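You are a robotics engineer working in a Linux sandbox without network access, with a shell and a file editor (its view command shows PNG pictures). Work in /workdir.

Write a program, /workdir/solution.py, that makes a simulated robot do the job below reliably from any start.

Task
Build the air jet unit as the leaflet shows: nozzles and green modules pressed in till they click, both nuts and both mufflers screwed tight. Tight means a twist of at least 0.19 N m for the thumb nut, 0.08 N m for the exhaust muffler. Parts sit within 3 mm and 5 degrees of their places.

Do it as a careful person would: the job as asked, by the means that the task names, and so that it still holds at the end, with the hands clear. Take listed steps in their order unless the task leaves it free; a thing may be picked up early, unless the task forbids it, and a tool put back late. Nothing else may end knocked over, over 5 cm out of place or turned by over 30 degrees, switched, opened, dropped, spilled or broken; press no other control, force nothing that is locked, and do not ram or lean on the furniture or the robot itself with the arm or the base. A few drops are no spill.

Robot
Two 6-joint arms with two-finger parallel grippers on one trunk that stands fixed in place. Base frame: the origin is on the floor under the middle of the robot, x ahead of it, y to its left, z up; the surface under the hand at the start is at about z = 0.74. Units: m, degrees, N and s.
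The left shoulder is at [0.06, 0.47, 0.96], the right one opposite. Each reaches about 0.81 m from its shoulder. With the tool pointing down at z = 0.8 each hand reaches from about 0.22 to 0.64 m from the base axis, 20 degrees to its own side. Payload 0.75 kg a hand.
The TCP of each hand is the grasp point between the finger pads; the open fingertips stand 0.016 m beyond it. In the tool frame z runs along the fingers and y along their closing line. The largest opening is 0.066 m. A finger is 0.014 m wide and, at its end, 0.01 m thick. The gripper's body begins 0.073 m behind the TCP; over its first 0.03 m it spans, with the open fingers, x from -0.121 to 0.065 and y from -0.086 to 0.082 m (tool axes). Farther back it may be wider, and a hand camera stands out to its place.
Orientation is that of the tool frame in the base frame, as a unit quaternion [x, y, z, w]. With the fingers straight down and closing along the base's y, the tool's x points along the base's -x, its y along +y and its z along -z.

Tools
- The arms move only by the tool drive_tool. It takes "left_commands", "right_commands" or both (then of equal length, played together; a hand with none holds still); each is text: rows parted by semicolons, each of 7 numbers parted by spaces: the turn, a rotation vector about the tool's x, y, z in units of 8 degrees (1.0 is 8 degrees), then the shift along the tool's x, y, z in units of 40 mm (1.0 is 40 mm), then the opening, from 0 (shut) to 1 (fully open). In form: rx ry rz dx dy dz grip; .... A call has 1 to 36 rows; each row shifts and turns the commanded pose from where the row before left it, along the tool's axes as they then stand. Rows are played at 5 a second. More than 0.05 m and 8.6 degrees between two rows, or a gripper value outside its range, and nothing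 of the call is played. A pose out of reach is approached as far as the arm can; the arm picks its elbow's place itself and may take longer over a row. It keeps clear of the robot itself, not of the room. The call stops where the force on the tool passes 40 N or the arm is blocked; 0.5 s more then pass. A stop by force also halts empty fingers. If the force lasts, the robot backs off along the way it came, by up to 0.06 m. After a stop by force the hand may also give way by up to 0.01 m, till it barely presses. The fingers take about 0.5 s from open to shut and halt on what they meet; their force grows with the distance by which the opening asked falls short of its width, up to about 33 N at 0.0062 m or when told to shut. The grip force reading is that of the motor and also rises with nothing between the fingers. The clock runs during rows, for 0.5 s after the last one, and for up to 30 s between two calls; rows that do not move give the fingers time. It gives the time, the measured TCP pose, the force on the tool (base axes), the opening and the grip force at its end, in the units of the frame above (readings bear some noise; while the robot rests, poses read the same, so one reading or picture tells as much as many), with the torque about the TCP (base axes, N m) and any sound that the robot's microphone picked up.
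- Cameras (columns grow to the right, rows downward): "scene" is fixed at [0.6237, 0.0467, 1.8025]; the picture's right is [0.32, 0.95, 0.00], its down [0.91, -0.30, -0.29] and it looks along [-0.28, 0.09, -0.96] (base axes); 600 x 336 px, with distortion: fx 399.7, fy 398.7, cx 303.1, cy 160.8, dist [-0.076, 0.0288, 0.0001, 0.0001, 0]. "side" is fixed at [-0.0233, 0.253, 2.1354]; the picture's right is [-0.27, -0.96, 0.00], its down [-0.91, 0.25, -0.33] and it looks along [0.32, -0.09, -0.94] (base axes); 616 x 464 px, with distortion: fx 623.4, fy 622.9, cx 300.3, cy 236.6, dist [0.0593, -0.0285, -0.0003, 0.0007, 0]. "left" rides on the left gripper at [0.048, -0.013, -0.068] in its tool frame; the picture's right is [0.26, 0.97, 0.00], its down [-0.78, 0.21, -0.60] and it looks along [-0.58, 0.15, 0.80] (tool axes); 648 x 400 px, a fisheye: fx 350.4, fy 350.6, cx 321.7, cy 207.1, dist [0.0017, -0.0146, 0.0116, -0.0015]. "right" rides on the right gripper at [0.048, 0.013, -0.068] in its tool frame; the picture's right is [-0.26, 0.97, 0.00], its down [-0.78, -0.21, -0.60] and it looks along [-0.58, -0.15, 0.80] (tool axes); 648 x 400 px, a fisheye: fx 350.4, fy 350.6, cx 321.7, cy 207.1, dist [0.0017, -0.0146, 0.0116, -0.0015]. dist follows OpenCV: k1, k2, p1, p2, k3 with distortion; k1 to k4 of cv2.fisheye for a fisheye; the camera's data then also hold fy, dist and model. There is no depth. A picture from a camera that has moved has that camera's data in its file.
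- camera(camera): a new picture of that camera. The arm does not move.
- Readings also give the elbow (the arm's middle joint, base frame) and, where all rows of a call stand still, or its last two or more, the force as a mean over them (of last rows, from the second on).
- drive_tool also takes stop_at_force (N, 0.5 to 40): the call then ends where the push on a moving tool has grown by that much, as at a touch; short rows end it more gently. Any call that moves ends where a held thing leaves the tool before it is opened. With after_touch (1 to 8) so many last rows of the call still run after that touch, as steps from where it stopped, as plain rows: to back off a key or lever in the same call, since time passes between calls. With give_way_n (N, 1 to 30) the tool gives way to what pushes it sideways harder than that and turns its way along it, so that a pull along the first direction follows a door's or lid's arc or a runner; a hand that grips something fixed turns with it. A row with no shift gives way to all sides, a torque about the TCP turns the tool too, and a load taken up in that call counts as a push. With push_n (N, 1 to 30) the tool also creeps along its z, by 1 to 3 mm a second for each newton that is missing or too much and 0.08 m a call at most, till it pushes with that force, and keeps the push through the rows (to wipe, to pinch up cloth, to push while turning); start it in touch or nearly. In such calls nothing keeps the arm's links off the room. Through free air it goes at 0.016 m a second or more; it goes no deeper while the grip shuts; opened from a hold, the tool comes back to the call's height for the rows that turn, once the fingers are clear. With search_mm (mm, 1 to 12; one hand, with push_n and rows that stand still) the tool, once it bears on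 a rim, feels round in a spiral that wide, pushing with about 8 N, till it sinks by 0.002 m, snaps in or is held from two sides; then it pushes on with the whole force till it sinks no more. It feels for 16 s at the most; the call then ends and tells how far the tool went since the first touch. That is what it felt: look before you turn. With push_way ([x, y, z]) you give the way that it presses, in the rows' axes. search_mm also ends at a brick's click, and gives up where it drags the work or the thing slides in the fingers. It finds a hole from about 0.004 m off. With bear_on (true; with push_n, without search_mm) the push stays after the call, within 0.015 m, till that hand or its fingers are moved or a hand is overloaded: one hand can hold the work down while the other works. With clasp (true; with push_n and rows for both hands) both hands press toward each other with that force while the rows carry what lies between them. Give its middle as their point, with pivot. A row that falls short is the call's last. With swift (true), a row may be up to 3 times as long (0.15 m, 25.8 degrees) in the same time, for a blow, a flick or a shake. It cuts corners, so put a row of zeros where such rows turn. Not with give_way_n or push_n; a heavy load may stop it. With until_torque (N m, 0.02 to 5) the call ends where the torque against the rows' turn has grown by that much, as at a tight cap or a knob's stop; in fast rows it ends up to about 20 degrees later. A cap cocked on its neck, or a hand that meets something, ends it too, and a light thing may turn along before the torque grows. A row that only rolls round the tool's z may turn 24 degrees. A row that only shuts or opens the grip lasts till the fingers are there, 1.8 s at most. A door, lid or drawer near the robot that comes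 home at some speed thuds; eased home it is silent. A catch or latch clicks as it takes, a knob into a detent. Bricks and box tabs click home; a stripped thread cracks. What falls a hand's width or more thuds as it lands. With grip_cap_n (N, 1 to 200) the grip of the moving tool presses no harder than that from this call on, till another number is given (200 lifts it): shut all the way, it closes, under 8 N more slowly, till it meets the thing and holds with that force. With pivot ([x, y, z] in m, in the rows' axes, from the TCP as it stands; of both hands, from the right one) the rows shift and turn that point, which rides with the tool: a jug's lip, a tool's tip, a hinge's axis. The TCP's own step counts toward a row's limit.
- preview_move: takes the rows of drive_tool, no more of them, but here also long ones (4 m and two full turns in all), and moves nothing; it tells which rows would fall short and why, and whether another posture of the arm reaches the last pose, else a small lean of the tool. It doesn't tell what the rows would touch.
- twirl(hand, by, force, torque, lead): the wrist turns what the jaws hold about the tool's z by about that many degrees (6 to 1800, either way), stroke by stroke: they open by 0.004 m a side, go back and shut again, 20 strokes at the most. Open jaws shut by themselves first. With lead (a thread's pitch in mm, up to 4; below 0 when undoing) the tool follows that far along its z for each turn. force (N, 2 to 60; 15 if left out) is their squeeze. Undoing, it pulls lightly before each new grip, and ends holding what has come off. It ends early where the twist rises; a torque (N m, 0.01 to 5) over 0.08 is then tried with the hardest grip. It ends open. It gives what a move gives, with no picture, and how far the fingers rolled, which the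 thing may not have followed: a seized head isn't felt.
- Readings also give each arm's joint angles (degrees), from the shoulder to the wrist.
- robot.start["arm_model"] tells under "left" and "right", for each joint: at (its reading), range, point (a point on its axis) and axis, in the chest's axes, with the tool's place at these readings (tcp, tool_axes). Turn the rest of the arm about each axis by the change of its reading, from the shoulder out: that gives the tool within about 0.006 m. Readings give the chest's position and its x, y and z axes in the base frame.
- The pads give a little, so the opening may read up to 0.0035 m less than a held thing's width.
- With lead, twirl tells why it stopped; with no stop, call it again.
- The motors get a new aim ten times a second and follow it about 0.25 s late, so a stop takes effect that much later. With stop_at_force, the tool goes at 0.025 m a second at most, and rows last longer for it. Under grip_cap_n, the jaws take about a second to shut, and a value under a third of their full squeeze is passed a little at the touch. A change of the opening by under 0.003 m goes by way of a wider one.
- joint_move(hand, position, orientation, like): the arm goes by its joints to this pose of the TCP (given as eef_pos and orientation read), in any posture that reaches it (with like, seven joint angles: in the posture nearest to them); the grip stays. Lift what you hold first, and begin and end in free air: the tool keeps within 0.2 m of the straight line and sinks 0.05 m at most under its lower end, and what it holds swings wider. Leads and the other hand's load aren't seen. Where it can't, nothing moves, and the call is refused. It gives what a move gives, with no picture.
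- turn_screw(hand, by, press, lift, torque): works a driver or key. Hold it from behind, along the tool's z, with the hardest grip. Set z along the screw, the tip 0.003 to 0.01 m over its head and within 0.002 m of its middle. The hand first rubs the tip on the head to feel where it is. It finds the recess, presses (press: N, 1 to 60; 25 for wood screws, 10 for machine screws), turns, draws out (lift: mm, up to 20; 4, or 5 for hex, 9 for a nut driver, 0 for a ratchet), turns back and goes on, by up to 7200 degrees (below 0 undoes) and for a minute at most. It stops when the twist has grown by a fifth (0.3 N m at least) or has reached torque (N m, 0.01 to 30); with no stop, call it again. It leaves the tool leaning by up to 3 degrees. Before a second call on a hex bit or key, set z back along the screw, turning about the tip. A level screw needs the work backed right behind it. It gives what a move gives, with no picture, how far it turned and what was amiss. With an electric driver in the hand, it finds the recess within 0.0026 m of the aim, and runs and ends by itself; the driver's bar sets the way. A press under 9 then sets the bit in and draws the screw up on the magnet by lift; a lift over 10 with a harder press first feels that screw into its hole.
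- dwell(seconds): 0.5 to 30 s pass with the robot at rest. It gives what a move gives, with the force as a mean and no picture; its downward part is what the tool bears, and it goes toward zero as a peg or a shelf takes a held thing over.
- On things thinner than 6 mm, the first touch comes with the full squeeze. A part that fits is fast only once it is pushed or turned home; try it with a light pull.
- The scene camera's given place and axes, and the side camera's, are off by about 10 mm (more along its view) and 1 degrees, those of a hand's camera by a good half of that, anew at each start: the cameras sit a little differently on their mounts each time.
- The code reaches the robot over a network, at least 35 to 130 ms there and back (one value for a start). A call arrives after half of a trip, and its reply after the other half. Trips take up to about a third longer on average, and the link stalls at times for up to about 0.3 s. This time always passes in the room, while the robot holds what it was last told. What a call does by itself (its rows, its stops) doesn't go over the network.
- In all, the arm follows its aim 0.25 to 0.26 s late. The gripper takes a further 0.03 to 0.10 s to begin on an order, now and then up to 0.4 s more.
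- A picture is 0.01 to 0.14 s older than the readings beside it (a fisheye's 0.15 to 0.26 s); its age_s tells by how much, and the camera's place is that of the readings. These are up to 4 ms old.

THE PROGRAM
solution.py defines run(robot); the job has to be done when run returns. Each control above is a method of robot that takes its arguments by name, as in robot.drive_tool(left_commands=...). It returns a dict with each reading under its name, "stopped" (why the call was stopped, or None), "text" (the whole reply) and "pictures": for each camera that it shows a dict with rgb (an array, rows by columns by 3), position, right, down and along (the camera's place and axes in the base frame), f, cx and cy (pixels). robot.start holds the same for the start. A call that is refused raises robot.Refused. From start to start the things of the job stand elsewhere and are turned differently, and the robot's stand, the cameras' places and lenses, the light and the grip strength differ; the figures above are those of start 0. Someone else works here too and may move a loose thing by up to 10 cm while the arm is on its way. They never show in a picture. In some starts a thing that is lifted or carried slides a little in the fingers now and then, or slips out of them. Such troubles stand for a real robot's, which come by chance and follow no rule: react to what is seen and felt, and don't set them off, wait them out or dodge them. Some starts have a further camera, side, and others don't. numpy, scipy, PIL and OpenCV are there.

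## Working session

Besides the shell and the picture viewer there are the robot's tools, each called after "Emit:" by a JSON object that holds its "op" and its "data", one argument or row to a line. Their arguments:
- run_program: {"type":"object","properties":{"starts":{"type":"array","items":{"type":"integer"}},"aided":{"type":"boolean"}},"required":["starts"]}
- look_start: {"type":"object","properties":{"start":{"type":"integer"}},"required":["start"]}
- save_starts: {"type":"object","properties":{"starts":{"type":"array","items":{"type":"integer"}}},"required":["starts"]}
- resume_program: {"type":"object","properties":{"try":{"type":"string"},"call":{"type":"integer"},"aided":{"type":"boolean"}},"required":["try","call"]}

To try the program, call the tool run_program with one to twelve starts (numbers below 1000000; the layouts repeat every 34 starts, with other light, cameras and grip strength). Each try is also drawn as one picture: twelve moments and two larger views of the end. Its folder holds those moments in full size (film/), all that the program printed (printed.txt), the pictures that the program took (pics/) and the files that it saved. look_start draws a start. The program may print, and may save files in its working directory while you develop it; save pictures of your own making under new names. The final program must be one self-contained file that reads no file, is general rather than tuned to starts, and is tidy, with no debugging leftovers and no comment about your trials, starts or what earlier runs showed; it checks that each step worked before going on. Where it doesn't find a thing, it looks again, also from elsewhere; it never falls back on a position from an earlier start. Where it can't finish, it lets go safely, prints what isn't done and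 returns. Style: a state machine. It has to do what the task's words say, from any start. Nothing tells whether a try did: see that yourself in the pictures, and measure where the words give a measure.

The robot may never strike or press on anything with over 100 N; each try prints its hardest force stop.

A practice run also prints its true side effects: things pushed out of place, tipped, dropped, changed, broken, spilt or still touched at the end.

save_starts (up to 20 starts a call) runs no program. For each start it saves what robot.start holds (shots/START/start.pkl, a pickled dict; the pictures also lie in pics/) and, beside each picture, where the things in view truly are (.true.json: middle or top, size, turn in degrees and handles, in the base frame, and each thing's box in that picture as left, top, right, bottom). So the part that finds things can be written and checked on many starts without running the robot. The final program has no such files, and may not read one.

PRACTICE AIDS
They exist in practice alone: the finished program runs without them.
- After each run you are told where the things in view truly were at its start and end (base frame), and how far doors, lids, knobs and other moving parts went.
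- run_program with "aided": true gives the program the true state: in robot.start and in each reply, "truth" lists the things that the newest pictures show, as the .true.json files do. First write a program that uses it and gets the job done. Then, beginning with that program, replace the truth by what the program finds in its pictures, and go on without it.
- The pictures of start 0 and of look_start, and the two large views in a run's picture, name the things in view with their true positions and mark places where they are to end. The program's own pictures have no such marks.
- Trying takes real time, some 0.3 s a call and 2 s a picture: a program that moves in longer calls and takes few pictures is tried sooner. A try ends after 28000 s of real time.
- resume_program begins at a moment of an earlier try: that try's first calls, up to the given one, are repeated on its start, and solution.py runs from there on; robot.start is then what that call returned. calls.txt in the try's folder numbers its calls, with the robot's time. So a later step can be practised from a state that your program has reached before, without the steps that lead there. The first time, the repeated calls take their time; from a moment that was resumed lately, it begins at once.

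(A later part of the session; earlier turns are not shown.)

```bash
cd /workdir && cat src/j_plan.py
```

```text
from i_lost import *


# --------------------------------------------------------------- planning

TILTS, BACKWARD_TILTS = (0, 6, 12, 18, 24, 30, 36, 42, 48), (-10, -18, -26)
STAND_FRONT, STAND_TOP, ARM_FOOT = 0.168, 0.89, 0.085
PICK_PLAY, DROP_PLAY = 14, 6
MARGINS = ((0, np.inf), (2, 8.0), (4, 1.0), (8, 0.3), (14, 0.1))
HOP = 1.0
# The price of setting a part down at the table's front edge, over which it could tumble or roll.
BRINK = {VALVE.name: 0.6, NUT.name: 1.6}
BAR_SWING = 236 ** 2 / 12

Grasp = namedtuple("Grasp", "at across price")


def grasp_at(kind, hold, tilt):
    """The tool's pose in a part's frame, leaning about the closing line so as to reach farther."""
    x, y, yaw, across, price = hold
    lowest = 8 * math.cos(tilt) + 7 * abs(math.sin(tilt))
    at = spot(x, y, kind.tips + lowest, yaw) @ pose(turn=TOOL_DOWN @ about(1, -tilt)) @ spot(0, 0, -8)
    return Grasp(at, across, price + 1.0 * (tilt < 0))


def rolled_grasp(kind, hold, tilt, gap):
    """A grasp from the side or from below, with the fingertips a gap (mm) over what the part lies or stands on."""
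    x, y, yaw, across, price = hold
    corners = apply(inv(spot(x, y, 0, yaw)), corners_of([Body(kind.solids, np.eye(4))])) / MM
    c, s = abs(math.cos(tilt)), abs(math.sin(tilt))
    depth = min(8, ((corners[:, 0] * np.sign(tilt)).max() - gap - 7 * c) / max(s, 0.01))
    clear = depth * c + 7 * s + gap
    z = max(kind.solids, key=lambda solid: solid.radius).middle[2] / MM - (7 - depth) * s * math.cos(tilt)
    if c > 0.5:
        z = max(z, clear) if math.cos(tilt) > 0 else min(z, corners[:, 2].max() - clear)
    at = spot(x, y, z, yaw) @ pose(turn=TOOL_DOWN @ about(1, -tilt)) @ spot(0, 0, depth - TIP_Z)
    return Grasp(at, across, price + gap - 1.3)


def rolled_grasps(kind):
    angles = [(side * tilt, 1.3) for tilt in (40, 50, 70, 90, 110, 130, 140, 160, 180) for side in (1, -1)]
    return [rolled_grasp(kind, hold, tilt * DEG, gap) for hold in kind.holds for tilt, gap in angles + [(90, 3.5), (-90, 3.5)]]


def grasps_of(kind):
    return [grasp_at(kind, hold, tilt * DEG) for hold in kind.holds for tilt in TILTS + BACKWARD_TILTS]


def twins_of(kind):
    """The turns after which a part fits as before."""
    return np.array([spot(0, 0, 0, yaw) for yaw in range(0, 360, kind.turns or 15)])


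def tilt_of(tool):
    return math.pi - lean_of(tool)


# The left gripper's underside, in its tool frame: the rail, the bracket behind it, the camera before it, and the wrist.
BODY_FACE = np.vstack([lattice((-21, 21), (-86, 86), -70, 14), lattice((33, 33), (-30, 30), -91, 14),
                       lattice((-96, -40), (-32, 32), -78, 16), lattice((35, 35), (-35, 35), -130, 14),
                       *(lattice((x, x), (-32, 32), z, 16) for x, z in ((-108, -85), (-121, -97), (-121, -120))),
                       *(lattice((x, x), (-31, -3), z, 10) for x, z in ((33, -77), (44, -73), (55, -66), (67, -76)))]) * MM
BODY_RIM = np.array([(x, side * y, z) for x, y, low in ((-121, 40, -97), (-45, 86, -73), (45, 86, -73), (68, 30, -73))
                     for side in (-1, 1) for z in (low, low - 30)]) * MM
FINGER_RIM = lattice((-20, 20), (-45, 45), 0, 90) * MM
WRIST_RIM = lattice((-45, 45), (-45, 45), -215, 90) * MM


def hand_points(arm, opening):
    """Points on the fingers' skin and on the gripper's underside, for an opening in mm."""
    points = []
    for back in (0, 8, 16, 24, 34, 46, 60):
        half, thick = max(7, 5 + 0.34 * back), max(10, 2 + 0.48 * back)
        ring = lattice((-half, half), (opening / 2, opening / 2 + thick), TIP_Z - back, 14)
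        points += [ring, ring * [1, -1, 1]]
    return np.vstack([np.vstack(points) * MM, BODY_FACE * [1, arm.side, 1]])


def spread_out(poses, points):
    """Each of the points in each of the poses."""
    poses = poses.astype(np.float32)
    return (poses[:, :3, :3] @ points.T.astype(np.float32) + poses[:, :3, 3:]).transpose(0, 2, 1)


def closeness(arm, poses):
    """The price of the gripper's coming so near the robot's own stand and the foot of its arm, as the robot reads it."""
    nearest = poses[poses[:, 0, 3].argmin()]
    read = forward(arm.shoulder, inverse(arm.shoulder, nearest) - arm.offsets())
    rim = spread_out(poses, np.vstack([BODY_RIM, FINGER_RIM])) + apply(read - nearest, (0, 0, -0.085))
    gaps = np.minimum(np.where(rim[..., 2] < STAND_TOP, rim[..., 0] - STAND_FRONT, 1),
                      np.linalg.norm((rim - arm.shoulder)[..., :2], axis=-1) - ARM_FOOT).min(1)
    return np.where(gaps < 0, np.inf, 9 * ramp(gaps, 0.028, 0) ** 2)


class Room:
    """What stands in the hands' way: the known things as a map of heights, and the edge of the bare bench."""

    def __init__(self, bodies, airspace):
        self.airspace = airspace.ravel()
        top = np.full(BENCH_SHAPE, TABLE, np.float32)
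        for corners in sorted((apply(at, s.corners) for solids, at in bodies for s in solids), key=lambda c: c[:, 2].max()):
            cv2.fillConvexPoly(top, convex_patch(corners), float(corners[:, 2].max() + MM), shift=4)
        self.tops = [(cv2.dilate(top, disc(margin * MM)).ravel(), price) for margin, price in MARGINS]
        self.ceiling = top.max()

    def crowding(self, poses, points):
        """The price of bringing these points so near the known things, for each pose."""
        spread = spread_out(poses, points)
        which, low = np.nonzero(spread[..., 2] < self.ceiling)
        spread = spread[which, low]
        cells, price = cell_of(spread), np.zeros(len(poses))
        for top, dearness in self.tops:
            price[np.unique(which[top[cells] > spread[:, 2]])] += dearness
        return price

    def standing(self, kind, poses):
        """The price of a part's standing in each of these poses."""
        corners = corners_of([Body(kind.solids, np.eye(4))]) / MM
        low, high = corners.min(0), corners.max(0)
        points = np.vstack([lattice(*zip(low[:2] - 2, high[:2] + 2), z, 8) for z in np.linspace(low[2], high[2], 3)]) * MM
        return self.crowding(pose(UP * 3.5 * MM) @ poses, points) + 10 * ramp(self.overhang(poses, points), 0, 0.03)

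    def overhang(self, poses, points=BODY_RIM):
        """How far the gripper stands out beyond the bare bench; the leaflet behind it leans away."""
        rim = spread_out(poses, points)
        rim[..., 0] -= 0.25 * (rim[..., 2] - TABLE)
        return -self.airspace[cell_of(rim)].min(1)

    def price(self, arm, poses, opening):
        """How awkward each of these tool poses is for an arm; inf where it can't be taken."""
        span = span_of(arm.shoulder, poses)
        price = np.full(len(poses), np.inf)
        near = np.flatnonzero((span < 0.597) & (poses[:, 2, 2] < -math.cos(56 * DEG)) & (np.abs(poses[:, 2, 1]) < 0.42))
        q = inverse(arm.shoulder, poses[near]) - arm.offsets()
        elbow_out = np.sin(q[:, 1]) * np.sin(q[:, 0]) * arm.side * UPPER_ARM[2] * (q[:, 1] < 0)
        q = np.abs(q) / DEG
        able = ((q[:, 1:5] < (69.7, 84, 70, 120)).all(1) & (q[:, 4] > 14) & (q[:, 5] < np.minimum(166, 172 - q[:, 3]))
                & (elbow_out < 0.085) & (self.overhang(poses[near], WRIST_RIM) < np.maximum(self.overhang(poses[near]), 0)))
        if not able.any():
            return price
        near, q = near[able], q[able]
        out = self.overhang(poses[near])
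        price[near] = (0.5 * ramp(span[near], 0.58, 0.597) ** 2 + 0.1 * (q[:, 5] / 180) ** 2 + 0.3 * ramp(q[:, 4], 30, 14)
                       + 7 * ramp(q[:, 1], 66, 69.7) ** 2
                       + self.crowding(poses[near], hand_points(arm, opening))
                       + (np.maximum(out + 0.02, 0) / 0.03) ** 2 + closeness(arm, poses[near]))
        for failed in arm.failed_at:
            price += 2.0 * (np.abs(poses - failed)[:, :3].max(1) < (0.3, 0.3, 0.07, 0.015)).all(1)
            met = self.overhang(failed[None])[0]
            price[near] += 3.0 * (met > 0.012) * (out > met - 0.012)
        return price


class Route:
    """The cheapest way for a part into its seat: directly, or set down and taken anew on the way.

    A part that has toppled is rolled upright by quarter turns, with the hand leaning to one side and then to the other.
    """

    def __init__(self, arms, room, kind, seat, places, toppled=False):
        self.arms, self.room, self.kind, self.seat = arms, room, kind, seat
        self.grasps, self.twins = grasps_of(kind), twins_of(kind)
        stands = [place @ spot(0, 0, 0, yaw) for place in places for yaw in range(0, kind.turns or 1, 15)]
        if toppled:
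            self.grasps += rolled_grasps(kind)
            lying = [spot(0, 0, 0, yaw) @ rest for rest in lying_rests(kind) for yaw in range(0, 360, 30)]
            stands += [place @ rest for place in places[::3] if place[2, 3] < TABLE + MM for rest in lying]
        stands = np.array(stands).reshape(-1, 4, 4)
        self.stands = stands[room.standing(kind, stands) < 0.35]
        self.direct = {arm: np.array([self.seating(arm, grasp).min() for grasp in self.grasps]) for arm in arms}
        self.onward, self.from_stand = self.direct, None

    def prices(self, arm, places, grasp, play):
        """The price of a grasp on a part at each of these places, for each of its twins."""
        poses = (places[:, None] @ (self.twins @ grasp.at)).reshape(-1, 4, 4)
        price = self.room.price(arm, poses, min(grasp.across + play, FULL_OPENING / MM))
        price += 0.25 * (np.arccos(np.clip(-poses[:, 2, 2], -1, 1)) / (30 * DEG)) ** 2 + (poses[:, 2, 1] / 0.15) ** 2
        return price.reshape(len(places), -1) + grasp.price

    def seating(self, arm, grasp):
        """Seating wants an upright hand, and rather the one that knows the manifold.

        A pressing arm also pushes outward, so a nozzle is best held by pads that face that way.
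        """
        let_go_at = self.seat @ spot(0, 0, 0 if self.kind.fastening == "click" else min(self.kind.entry, 6))
        tipping = (self.seat @ self.twins @ grasp.at)[:, :2, 0] @ unit((self.seat[:3, 3] - arm.shoulder)[:2])
        return (self.prices(arm, let_go_at[None], grasp, DROP_PLAY)[0] + 2 * grasp.price
                + 0.4 * (self.kind is NOZZLE) * tipping ** 4
                + (tilt_of(grasp.at) / (18 * DEG)) ** 2 + (0.7 if arm is not self.arms[0] else 0))

    def allow_stands(self):
        """Works out what it costs to go on from each stand, and so with each grasp."""
        at_stand = {arm: np.array([self.prices(arm, self.stands, grasp, PICK_PLAY).min(1) for grasp in self.grasps])
                    for arm in self.arms}
        hop = HOP + BRINK.get(self.kind.name, 0) * ramp(self.stands[:, 0, 3] - self.stands[:, 0, 3].min(), 0.16, 0)
        for _ in range(5):
            self.from_stand = hop + np.min([(at_stand[arm] + self.onward[arm][:, None]).min(0) for arm in self.arms], axis=0)
            self.onward = {arm: np.minimum(self.direct[arm], (at_stand[arm] + self.from_stand).min(1)) for arm in self.arms}

    def pick(self, place):
        """The best way to take the part from a place: price, arm, grasp, and the twin turn that it is taken by."""
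        taking = {arm: np.array([self.prices(arm, place[None], grasp, PICK_PLAY)[0] for grasp in self.grasps])
                  for arm in self.arms}

        def best():
            totals = [(taking[arm] + self.onward[arm][:, None], arm) for arm in self.arms]
            total, arm = min(totals, key=lambda pair: pair[0].min())
            k, twin = np.unravel_index(total.argmin(), total.shape)
            return total.min(), arm, self.grasps[k], self.twins[twin]

        if best()[0] > HOP and self.from_stand is None and len(self.stands):
            self.allow_stands()
        return best()

    def drop(self, arm, grasp, aside=False):
        """Where to bring the part with the grasp that it is held by: price, place, and whether that is its seat."""
        price = self.seating(arm, grasp) + (np.inf if aside else 0)
        choice = (price.min(), self.seat @ self.twins[price.argmin()], True)
        if choice[0] > HOP and len(self.stands):
            if self.from_stand is None:
                self.allow_stands()
            price = self.prices(arm, self.stands, grasp, DROP_PLAY) + self.from_stand[:, None]
            k, twin = np.unravel_index(price.argmin(), price.shape)
            if price.min() < choice[0]:
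                choice = (price.min(), self.stands[k] @ self.twins[twin], False)
        return choice


Haul = namedtuple("Haul", "price arm opening start end leaves")


def reaching_hands(arm, point, turns):
    """Tool poses that lean out toward a point, each with the lowest edge of its fingertips at the origin."""
    out = point - arm.shoulder
    facing = math.atan2(out[1], out[0])
    return np.array([flat(yaw=facing + turn * DEG) @ pose(turn=TOOL_DOWN @ about(1, -tilt * DEG)) @ spot(-7, 0, -TIP_Z)
                     for tilt in (*TILTS[2:], 54) for turn in turns])


def best_haul(arm, route, opening, starts, price, pull, passes):
    """The best of some starts for a straight pull, during which the part passes through some poses."""
    price = price + route.room.standing(route.kind, np.array(passes)).sum()
    for share in (0.5, 1):
        price = price + route.room.price(arm, pose(pull * share) @ starts, opening)
    k = price.argmin()
    onward = route.pick(passes[-1])[0] if price[k] < np.inf else 0
    return Haul(HOP + price[k] + onward, arm, opening, starts[k], shifted(starts[k], pull), passes[-1])


def rakes(arm, route, lies):
    """Ways of drawing a far bar nearer by one end, with shut fingers set behind it; it swings about its far part."""
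    bar = Room([Body(BAR.solids, lies)], route.room.airspace)
    at = flat(*apply(lies, middle_of(BAR))[:2], TABLE, math.atan2(lies[1, 0], lies[0, 0]))
    near, side = np.sign(apply(inv(at), arm.shoulder)[:2])
    hands = reaching_hands(arm, at[:3, 3], (-30, -15, 0, 15, 30))
    for x, behind in itertools.product(near * np.array([60, 90, 104]), (26, 32, 42)):
        starts, pivot = pose(apply(at, (x * MM, -side * behind * MM, 3 * MM))) @ hands, -BAR_SWING / x
        price = bar.crowding(starts, hand_points(arm, 0)) + route.room.price(arm, starts, 0) + 0.5 * (abs(x) > 100)
        for pull in (30, 50, 70, 90) if price.min() < np.inf else ():
            swing = side * math.atan(pull / (x - pivot)) / DEG
            swung = [at @ spot(pivot, 0, 0, share * swing) @ spot(-pivot, 0, 0) for share in (0.5, 1)]
            yield best_haul(arm, route, 0, starts, price, at[:3, 1] * side * (behind + pull - 16) * MM, swung)


def tugs(arm, route, lies):
    """Ways of pinching a far part with the very fingertips, however it lies, and dragging it nearer."""
    part, size = Room([Body(route.kind.solids, lies)], route.room.airspace), max(solid.radius for solid in route.kind.solids)
    hands, ways = reaching_hands(arm, lies[:3, 3], range(-60, 61, 10)), []
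    for solid in [solid for solid in route.kind.solids if solid.radius > 0.7 * size]:
        middle, widths = apply(lies, solid.middle), np.ptp(apply(lies, solid.corners) @ hands[:, :3, 1].T, axis=0)
        tips = hands[:, :3, 3] + hands[:, :3, 2] * TIP_Z * MM
        for depth, opening in itertools.product((6, 0), (42, 54, 66)):
            starts = hands.copy()
            starts[:, :2, 3] += middle[:2] - tips[:, :2] + unit(hands[:, :2, 2]) * depth * MM
            starts[:, 2, 3] += np.maximum(middle[2] - tips[:, 2], TABLE + 3 * MM)
            price = part.crowding(starts, hand_points(arm, opening)) + route.room.price(arm, starts, opening)
            ways.append((opening, starts, price + (widths - widths.min()) / (8 * MM) + 2.5 - depth / 4))
    opening, starts, price = min(ways, key=lambda way: way[2].min())
    inward = unit((arm.shoulder - lies[:3, 3]) * [1, 1, 0])
    for turn, length in itertools.product((0, -35, 35, -70, 70), (0.03, 0.06, 0.09)) if price.min() < np.inf else ():
        pull = about(2, turn * DEG) @ inward * length
        yield best_haul(arm, route, opening, starts, price, pull, [shifted(lies, pull * share) for share in (0.5, 1)])


Strokes = namedtuple("Strokes", "arm grasp first last")


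def arcs(arm, room, seat, grasp):
    """The stretches of clockwise turn about a seat, in degrees, through which an arm can keep a grasp."""
    turns = np.arange(0, 720, 5)
    poses = np.array([seat @ spot(0, 0, 0, -turn) @ grasp.at for turn in turns])
    able = np.r_[False, room.price(arm, poses, grasp.across + 10) < 6, False]
    ends = np.flatnonzero(np.diff(able)).reshape(-1, 2)
    return [(turns[first], turns[last - 1]) for first, last in ends]


def plan_strokes(arms, room, kind, seat):
    """The way of working a threaded part with the longest strokes; an upright hand need only roll."""
    plans = []
    for (tilt, grasp), arm in itertools.product(zip(TILTS + BACKWARD_TILTS, grasps_of(kind)), arms):
        worth = (1 if arm is arms[0] else 0.9) / (1 + (tilt != 0) + abs(tilt) / 20)
        plans += [((last - first) * worth, Strokes(arm, grasp, first, last))
                  for first, last in arcs(arm, room, seat, grasp) if last - first >= 30]
    if not plans:
        raise Setback("no hand can turn the " + kind.name)
    return max(plans, key=lambda plan: plan[0])[1]
```

```bash
cd /workdir && cat src/i_lost.py
```

```text
from i_find import *


# ---------------------------------------------------------- fallen parts

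FALLEN = spread_of(4, 12)


def middle_of(kind):
    corners = np.vstack([solid.corners for solid in kind.solids])
    return (corners.min(0) + corners.max(0)) / 2


def resting(kind, turn):
    """The pose in which a part that is turned so lies on a level surface, with its middle over the origin."""
    lowest = corners_of([Body(kind.solids, pose(turn=turn))])[:, 2].min()
    return pose(-(turn @ middle_of(kind)) * [1, 1, 0] - UP * lowest, turn)


def lying_rests(kind):
    """The ways in which a part can lie on its side."""
    sides = [(0, 90), (1, 90), (0, -90), (1, -90)][:1 if kind is BAR else max(kind.turns // 90, 1)]
    return [resting(kind, about(axis, angle * DEG)) for axis, angle in sides]


def level_rests(kind):
    return [np.eye(4), *lying_rests(kind)] + ([] if kind is BAR else [resting(kind, about(0, math.pi))])


def key_solid(kind):
    """The piece of a part by whose paint it is noticed."""
    return max((solid for solid in kind.solids if solid.paint != "white"), key=lambda solid: solid.radius)


def blobs(picture, camera, shades, kind):
    """Points, each in line with a patch of a part's paint that the shades don't account for."""
    view, key = TopView(picture, camera, TABLE + 0.02, shades), key_solid(kind)
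    mask = (view.looks(key.paint) > 0.5) & (cv2.erode(view.seen.astype(np.uint8), disc(CELL)) > 0)
    _, _, stats, middles = cv2.connectedComponentsWithStats(cv2.morphologyEx(mask.astype(np.uint8), cv2.MORPH_OPEN, disc(CELL)))
    areas = stats[:, cv2.CC_STAT_AREA] * CELL ** 2
    return [np.r_[BENCH_LOW + middle[::-1] * CELL, TABLE + 0.02] for middle, area in zip(middles[1:], areas[1:])
            if 40 * MM ** 2 < area < 8 * key.radius ** 2]


def ground_under(point, bodies):
    eye = point + UP
    return max(eye[2] - first_hits(bodies, eye, -UP[None])[0][0], TABLE)


def ways_to_lie(kind, eye, point, grounds):
    """Poses in which a part would show its paint in line with a point."""
    ground, poses = ground_under(point, grounds), []
    for rest in [*level_rests(kind), *(resting(kind, about(0, lean * DEG)) for lean in (45, 135))]:
        key = apply(rest, key_solid(kind).middle)
        at = eye + (point - eye) * (ground + key[2] - eye[2]) / (point[2] - eye[2])
        poses += [pose(at) @ spot(0, 0, 0, yaw) @ pose(-key) @ rest
                  for yaw in range(0, max(kind.turns, 1) if abs(rest[2, 2]) > 0.9 else 360, 30)]
    return poses


def fit_fallen(kind, guesses, views):
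    """The pose near one of the guesses that two views bear out best, or None. A view is picture, camera, other bodies."""
    def refit(view, at, pivot, spread):
        fit = match(*view[:2], [Body(kind.solids, at)], view[2], pivot, spread)
        strain = fit.step @ np.linalg.solve(FALLEN, fit.step)
        return merit(fit) * math.exp(-strain / 40), fit, pivot @ nudge(fit.step) @ inv(pivot) @ at

    pivots = [pose(apply(at, key_solid(kind).middle)) for at in guesses]
    firsts = [(*refit(views[0], at, pivot, FALLEN), pivot) for at, pivot in zip(guesses, pivots)]
    best, found = 0, None
    for worth, first, at, pivot in sorted(firsts, key=lambda entry: -entry[0])[:10]:
        _, second, at = refit(views[1], at, pivot, first.spread + spread_of(0.8, 1))
        _, third, at = refit(views[0], at, pivot, second.spread + spread_of(0.4, 0.5))
        log("   fallen", worth, first.score, first.count, second.score, second.count, third.score, at[:3, 3] / MM, lean_of(at) / DEG)  # DEV
        worth += merit(second) + merit(third)
        if worth > best and second.score + third.score > 1.35 and min(second.count, third.count) >= 12:
            best, found = worth, at
    return found


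def laid_down(kind, at, grounds):
    """A fitted pose, set square on what is under it where it is nearly so."""
    if not kind.turns:
        at = at @ flat(yaw=math.atan2(-at[2, 0], at[2, 1]))
    elif kind is BAR and abs(at[2, 0]) < math.sin(4 * DEG):
        # A bar's outline hardly tells its roll; one that lies level rests on a face.
        roll, middle = math.atan2(at[2, 1], at[2, 2]), middle_of(kind)
        at = at @ pose(middle, about(0, (abs(math.sin(roll)) > 0.8) * 90 * DEG - roll)) @ pose(-middle)
    axis = np.abs(at[2, :3]).argmax()
    if abs(at[2, axis]) < math.cos(11 * DEG):
        return at
    middle = apply(at, middle_of(kind))
    at = pose(middle, spin(np.cross(at[:3, axis] * np.sign(at[2, axis]), UP))) @ shifted(at, -middle)
    lowest = corners_of([Body(kind.solids, at)])[:, 2].min()
    gap = lowest - ground_under(middle, grounds)
    return shifted(at, -UP * gap) if abs(gap) < 4.5 * MM or lowest < TABLE else at
```

```bash
cd /workdir && sed -n 1,345p src/l_job.py
```

```text
from k_bench import *


# ------------------------------------------------------------------ the job

Task = namedtuple("Task", "action kind seat part", defaults=[None])
MOST_SETBACKS, MOST_STEPS, MOST_CLEARINGS = 10, 150, 4
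# The squeeze (N), and the twists (N m, with the wrist's friction) that mean tight: in two strokes, or in one.
Screwing = namedtuple("Screwing", "squeeze firm strong")
SCREWING = {NUT.name: Screwing(200, NUT.twist + 0.08, NUT.twist + 0.17),
            MUFFLER.name: Screwing(24, MUFFLER.twist + 0.11, MUFFLER.twist + 0.17)}


def leaflet():
    """The leaflet's steps. The nuts go down loosely, then tight by turns, so that the bar stays level."""
    tasks = []
    for kind in (NOZZLE, VALVE, BAR, NUT, MODULE, MUFFLER):
        seats = [seat for other, seat in UNIT_SEATS if other is kind]
        tasks += [Task("fit", kind, seat) for seat in seats]
        if kind is NUT:
            tasks += [Task("run down", kind, seat) for seat in seats[:1]]
            tasks += [Task("tighten", kind, seat) for seat in seats[::-1] + seats[1:]]
        elif kind is MUFFLER:
            tasks += [Task("tighten", kind, seat) for seat in seats[::-1]]
    return tasks


def clearing(part):
    """The task of setting a part aside, at a place from which it is easily fitted."""
    return Task("clear", part.kind, [seat for kind, seat in UNIT_SEATS if kind is part.kind][-1], part)


def holes_of(off):
    """Where, in mm, the holes of a bar lie that is so far off its seat."""
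    return apply(off, [(x * MM, 0, 0) for x in STUDS]) / MM


class Job:
    """The state machine: each state does one step, checks it, and returns the next state."""

    def __init__(self, robot):
        self.robot = robot  # DEV
        self.bench, self.tasks = Bench(robot), leaflet()
        self.unit = Thing(self.bench.belief, MANIFOLD, [])
        self.tray = Thing(self.bench.belief, TRAY, [Part(kind, at) for kind, at in TRAY_SEATS])
        self.ready, self.why, self.setbacks, self.steps = False, "it makes no headway", 0, 0
        self.arm, self.cleared, self.origin = self.bench.arms[0], [], flat(0.45, 0.1, TABLE)
        self.thing = self.part = self.grasp = self.twin = self.place = self.hauling = None
        self.lost, self.fell, self.seating, self.bottomed, self.planned = None, None, False, False, np.eye(4)

    def run(self):
        state = self.survey
        while state:
            self.steps += 1
            if self.setbacks > MOST_SETBACKS or self.steps > MOST_STEPS:
                state = self.give_up
            log("STATE", state.__name__, "call", self.robot.n, "t", self.robot.t, *([self.task.action, self.task.kind.name] if self.tasks else []))  # DEV
            try:
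                state = state()
            except Exception as why:
                if not isinstance(why, Setback): import traceback; say(traceback.format_exc()[-700:])  # DEV
                log("SETBACK call", self.robot.n, state.__name__, why)  # DEV
                print("Setback in step %s: %s." % (state.__name__, why))
                self.why, self.setbacks = str(why), self.setbacks + 1
                if isinstance(why, Hindered):
                    self.arm.failed_at.append(self.planned)
                state = None if state == self.give_up else self.recover

    @property
    def task(self):
        return self.tasks[0]

    def task_done(self):
        self.tasks.pop(0)
        self.setbacks = self.steps = 0
        for arm in self.bench.arms:
            arm.failed_at.clear()
        return self.choose

    def route(self, task, toppled=False, but=None, later=False):
        """The ways into a task's seat: as things stand, or later, when the kinds before it are fitted."""
        kind, at = task.kind, self.unit.at()
        before = itertools.takewhile(lambda pair: later and pair[0] is not kind, UNIT_SEATS)
        room = self.bench.room(but, [Body(other.solids, at @ seat) for other, seat in before])
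        ledges = [at @ ledge for ledge in UNIT_LEDGES] if kind.name not in (VALVE.name, BAR.name) else []
        return Route(self.bench.arms, room, kind, at @ task.seat, self.bench.stands() + ledges, toppled)

    def spare_parts(self, kind):
        return [(thing, part) for thing in self.bench.things for part in thing.parts if part.kind is kind and not part.seated]

    def seated_part(self, seat):
        return next(part for part in self.unit.parts if part.seated and norm((part.at - seat)[:2, 3]) < 4 * MM
                    and part.kind is self.task.kind)

    def height(self):
        """How far, in mm, the held part is above the place that it is brought to."""
        return (self.arm.load_at() - self.unit.at() @ self.place)[2, 3] / MM

    def holding_at(self, height, aside=STILL):
        """The tool's pose that holds the part so many mm above the place that it is brought to, or a step aside."""
        return raised(self.unit.at() @ self.place @ nudge(aside), height) @ inv(self.arm.load.at)

    def load_in_doubt(self):
        """Whether the held part, unseen in the last pictures, is better put down and taken anew."""
        return self.arm.load.missed > 1 and self.setbacks < 5

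    def look_at_unit(self):
        """Sees the manifold and what the hand holds in one picture."""
        picture = self.bench.look(self.arm, self.unit)
        if picture is None:
            self.lost = self.unit
            raise Setback("the manifold is not where it was")
        if self.arm.load:
            observe_load(self.arm, picture, self.bench.bodies())
        return picture

    # -- getting to know the bench

    def survey(self):
        self.bench.things.clear()
        self.bench.look_down()
        for thing in (self.unit, self.tray):
            if not self.bench.find(thing):
                self.setbacks += 2
                raise Setback("the %s was not found" % thing.kind.name)
        return self.calibrate

    def calibrate(self):
        if not self.bench.calibrate(slack=self.setbacks // 2):
            raise Setback("the pictures of the manifold and the tray disagree")
        self.bench.register_overview()
        self.ready = True
        return self.take_stock

    def take_stock(self):
        for task in self.tasks:
            if task.action == "fit" and not any(task.kind is kind for kind, _ in TRAY_SEATS):
                self.bench.find(Thing(self.bench.belief, task.kind))
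        dump(self)  # DEV
        return self.look_ahead

    def look_ahead(self):
        """Has those parts fetched first that would be hard to get at once the unit has grown."""
        for thing in self.bench.things:
            if thing.single:
                task = clearing(thing.parts[0])
                later, now = (self.route(task, but=task.part, later=later).pick(thing.at())[0] for later in (True, False))
                log("   ahead", thing.kind.name, thing.at()[:2, 3] / MM, later, now)  # DEV
                if later > now + 3:
                    self.tasks.insert(0, task)
        return self.choose

    def search(self):
        """Looks for a thing that has been moved, or for one more part of the kind that is due."""
        thing, last = (self.lost, self.lost.at()) if self.lost else (Thing(self.bench.belief, self.task.kind), None)
        self.lost = None
        if self.bench.find(thing, last):
            return self.resume()
        if not thing.single:
            raise Setback("the %s was not found" % thing.kind.name)
        self.fell = self.origin if last is None else last
        return self.retrieve

    def retrieve(self):
        """Looks for a part that has fallen or toppled."""
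        last, self.fell = self.fell, None
        if not self.bench.find_fallen(self.task.kind, last, self.origin):
            self.setbacks += 2
            raise Setback("the %s was not found" % self.task.kind.name)
        return self.choose

    def mislaid(self, why):
        """Gives up the place of the chosen part, so that it is searched for."""
        self.fell = self.origin = self.thing.at() @ self.part.at
        self.bench.forget(self.thing, self.part)
        return Hindered(why % self.part.kind.name)

    # -- taking a part

    def choose(self):
        if not self.tasks:
            return self.inspect
        if self.task.action in ("run down", "tighten"):
            return self.screw
        spares = self.spare_parts(self.task.kind)
        if self.task.action == "clear":
            spares = [pair for pair in spares if pair[1] is self.task.part]
        if not spares:
            return self.task_done() if self.task.action == "clear" else self.search
        plans, shoulder = [], self.bench.arms[0].shoulder
        for thing, part in sorted(spares, key=lambda pair: (pair[0] is not self.unit, upright(pair[1].at),
                                                            norm((pair[0].at() @ pair[1].at)[:3, 3] - shoulder))):
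            route = self.route(self.task, not upright(part.at), but=part)
            plans.append((*route.pick(thing.at() @ part.at), thing, part, route))
            if plans[-1][0] < (8 if thing is self.unit or not upright(part.at) else 4):
                break
        price, self.arm, self.grasp, self.twin, self.thing, self.part, route = min(plans, key=lambda plan: plan[0])
        log("   pick", price, self.arm.name, "tilt", tilt_of(self.grasp.at) / DEG, "across", self.grasp.across, self.gripping()[:3, 3] / MM)  # DEV
        if price > 3 and self.thing.single and self.setbacks < 6:
            ways = rakes if self.task.kind is BAR else tugs
            hauls = [haul for arm in self.bench.arms for haul in ways(arm, route, self.thing.at() @ self.part.at)]
            self.hauling = min(hauls, key=lambda haul: haul.price, default=None)
            if self.hauling and self.hauling.price < price:
                return self.haul
        return self.approach if price < np.inf else self.make_room

    def make_room(self):
        """Has the nearest neighbour of a part that no hand can take set aside first."""
        if self.task.action == "clear":
            self.tasks.pop(0)
            return self.choose
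        frame, solid = inv(self.thing.at() @ self.part.at), max(self.part.kind.solids, key=lambda solid: solid.radius)
        others = [(solid.distance(apply(frame @ thing.at() @ part.at, middle_of(part.kind))[None])[0], part)
                  for thing in self.bench.things for part in thing.parts
                  if not part.seated and part is not self.part and part not in self.cleared]
        distance, part = min(others, key=lambda pair: pair[0], default=(np.inf, None))
        if distance > (0.11 if self.thing.single else 0.055) or len(self.cleared) >= MOST_CLEARINGS:
            self.setbacks += 2
            raise Setback("no hand can take a " + self.task.kind.name)
        self.cleared.append(part)
        self.tasks.insert(0, clearing(part))
        return self.choose

    def haul(self):
        """Drags a far part nearer over the table: the bar with shut fingers from behind, any other part in a pinch."""
        _, arm, opening, start, end, leaves = self.hauling
        log("   haul", self.hauling.price, arm.name, opening, "tilt", tilt_of(start) / DEG, start[:3, 3] / MM, end[:3, 3] / MM)  # DEV
        self.arm, self.planned, lay = arm, start, self.thing.at()
        arm.set_opening(opening)
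        self.bench.travel(arm, raised(start if opening else end, 40))
        if self.bench.look(arm, self.thing) is None or norm((self.thing.at() - lay)[:2, 3]) > 8 * MM:
            raise self.mislaid("the %s is not where it was")
        start, end = (shifted(T, (self.thing.at() - lay)[:3, 3]) for T in (start, end))
        arm.move(raised(start, 40), raised(start, 40), raised(start, 8), stride=0.012, stop_at_force=18)
        arm.settle(start, (0, 0, TIP_Z * MM), within=(1.5, 1.5, 5), tries=4)
        arm.shut_on(0, grip_cap_n=15)
        arm.go(raised(end, 2 if opening else 0), stride=0.005, stop_at_force=15, free=False)
        arm.set_opening(opening)
        arm.drive([STILL] * 2, grip_cap_n=200)
        aside = STILL[:3] if opening else unit((start - end)[:3, 3]) * 0.01
        arm.move(raised(shifted(arm.tool(), aside), 10), raised(arm.tool(), 40), stride=0.012)
        self.bench.forget(self.thing, self.part)
        self.fell, self.origin, self.setbacks = leaves, leaves, self.setbacks + 1
        return self.retrieve

    def gripping(self):
        return self.thing.at() @ self.part.at @ self.twin @ self.grasp.at

    def approach(self):
        arm, self.planned = self.arm, self.gripping()
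        arm.set_opening(self.grasp.across + PICK_PLAY)
        self.bench.travel(arm, raised(self.planned, 35))
        picture, standing = self.bench.look(arm, self.thing), upright(self.part.at)
        if picture is None:
            if self.thing.single and not standing:
                raise self.mislaid("the %s is not where it was")
            self.lost = self.thing
            raise Setback("the %s is not where it was" % self.thing.kind.name)
        if not self.thing.single:
            spread = spread_of((0.7, 0.7, 0.2), (0.5, 0.5, 2)) if standing else spread_of((2, 2, 0.3), (0.5, 0.5, 4))
            expected, others = self.thing.at() @ self.part.at, self.bench.bodies(but=self.part)
            seen = observe_part(arm, picture, self.part.kind, [expected], others, spread)
            if seen is not None:
                self.part.at = inv(self.thing.at()) @ seen
            elif not standing:
                raise self.mislaid("the %s is not where it was")
        moved = step_of(inv(self.planned) @ self.gripping())
        return self.choose if norm(moved[:3]) > 6 * MM or norm(moved[3:]) > 6 * DEG else self.grip

    def grip(self):
        arm, part, target = self.arm, self.part, self.gripping()
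        if norm(arm.miss(target)[:2]) > 2.5 * MM:
            arm.move(raised(target, 30))
        arm.move(raised(target, 1), stride=0.012, stop_at_force=18)
        arm.settle(target, within=(1.2, 1.3, 1.5))
        self.bench.overview_fresh = False
        if not arm.shut_on(self.grasp.across):
            raise self.mislaid("the fingers did not get the %s")
        self.origin = self.thing.at() @ part.at
        at = inv(arm.tool()) @ self.origin @ self.twin
        at = shifted(at, [0, apply(inv(self.grasp.at) - at, middle_of(part.kind))[1], 0])
        arm.load = Load(part.kind, at, at)
        self.bench.forget(self.thing, part)
        arm.snapped, self.bottomed, self.place = False, False, self.task.seat
        if self.in_mouth():
            held = inv(self.unit.at()) @ arm.load_at()
            self.place = min(self.place @ twins_of(part.kind), key=lambda place: abs(yaw_of(inv(place) @ held)))
            return self.sink_bar if part.kind is BAR else self.sink
        return self.lift

    def lift(self):
        arm, start = self.arm, self.arm.tool()
        arm.move(raised(start, 4), raised(start, 8), raised(start, 12), raised(start, 16), raised(start, 45), rest=2)
        observe_load(arm, arm.shoot(), self.bench.bodies())
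        return self.carry

    def carry(self):
        arm, grasp = self.arm, self.grasp
        slid = step_of(grasp.at @ arm.load.at)
        if norm(slid[:3]) > 3 * MM or norm(slid[3:]) > 5 * DEG:
            log("   slid", slid / np.repeat([MM, DEG], 3))  # DEV
            grasp = self.grasp = grasp._replace(at=inv(arm.load.at))
        aside = self.task.action == "clear" or self.load_in_doubt()
        price, place, final = self.route(self.task, tilt_of(grasp.at) > 49 * DEG, later=aside).drop(arm, grasp, aside)
        log("   drop", price, place[:3, 3] / MM, final)  # DEV
        if price == np.inf:
            raise Setback("there is no place for the " + arm.load.kind.name)
        self.place, self.planned = inv(self.unit.at()) @ place, place @ grasp.at
        return self.align if final else self.set_down

    # -- putting it down

    def lower(self, floor):
        """Lowers the held part in short stages, till it bears on something or is down at that height."""
        arm, aim = self.arm, self.height()
        while self.height() > floor + 1:
            aim = min(aim - 1.5, max(aim - 4.5, floor - 1))
            arm.go(raised(arm.tool(), aim - self.height()), stride=0.0025, free=False)
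            log("   lower", aim, self.height(), arm.force)  # DEV
            if self.height() - aim > (1.5 if arm.force[2] > 5 else 7):
                break

    def let_go(self):
        arm = self.arm
        arm.open_to(self.grasp.across + DROP_PLAY + 2)
        arm.move(raised(arm.tool(), 40), stride=0.012, rest=2)

    def set_down(self):
        """Stands the part at its place. One that isn't seen in the fingers may hang lower, so it feels its way down."""
        arm, kind = self.arm, self.task.kind
        self.bench.travel(arm, self.holding_at(40 if arm.load.missed else 20))
        if upright(self.place) and self.place[2, 3] > 0.01:
            self.look_at_unit()
        else:
            observe_load(arm, arm.shoot(), self.bench.bodies())
        if arm.load.missed:
            self.lower(4)
        else:
            arm.move(self.holding_at(5), stride=0.005, stop_at_force=18)
            arm.settle(self.holding_at(4), arm.load.at[:3, 3], within=(2, 1.5, 3), tries=4)
        self.lower(-2)
        place, held, early = self.unit.at() @ self.place, arm.load_at(), self.height() > 5
        if early and not arm.load.missed and self.setbacks < 6:
            self.bench.avoided.append(Body([rod(0, 0, 0, 30, 50, None)], flat(*place[:2, 3], TABLE)))
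            raise Setback("something is in the way of the " + kind.name)
```

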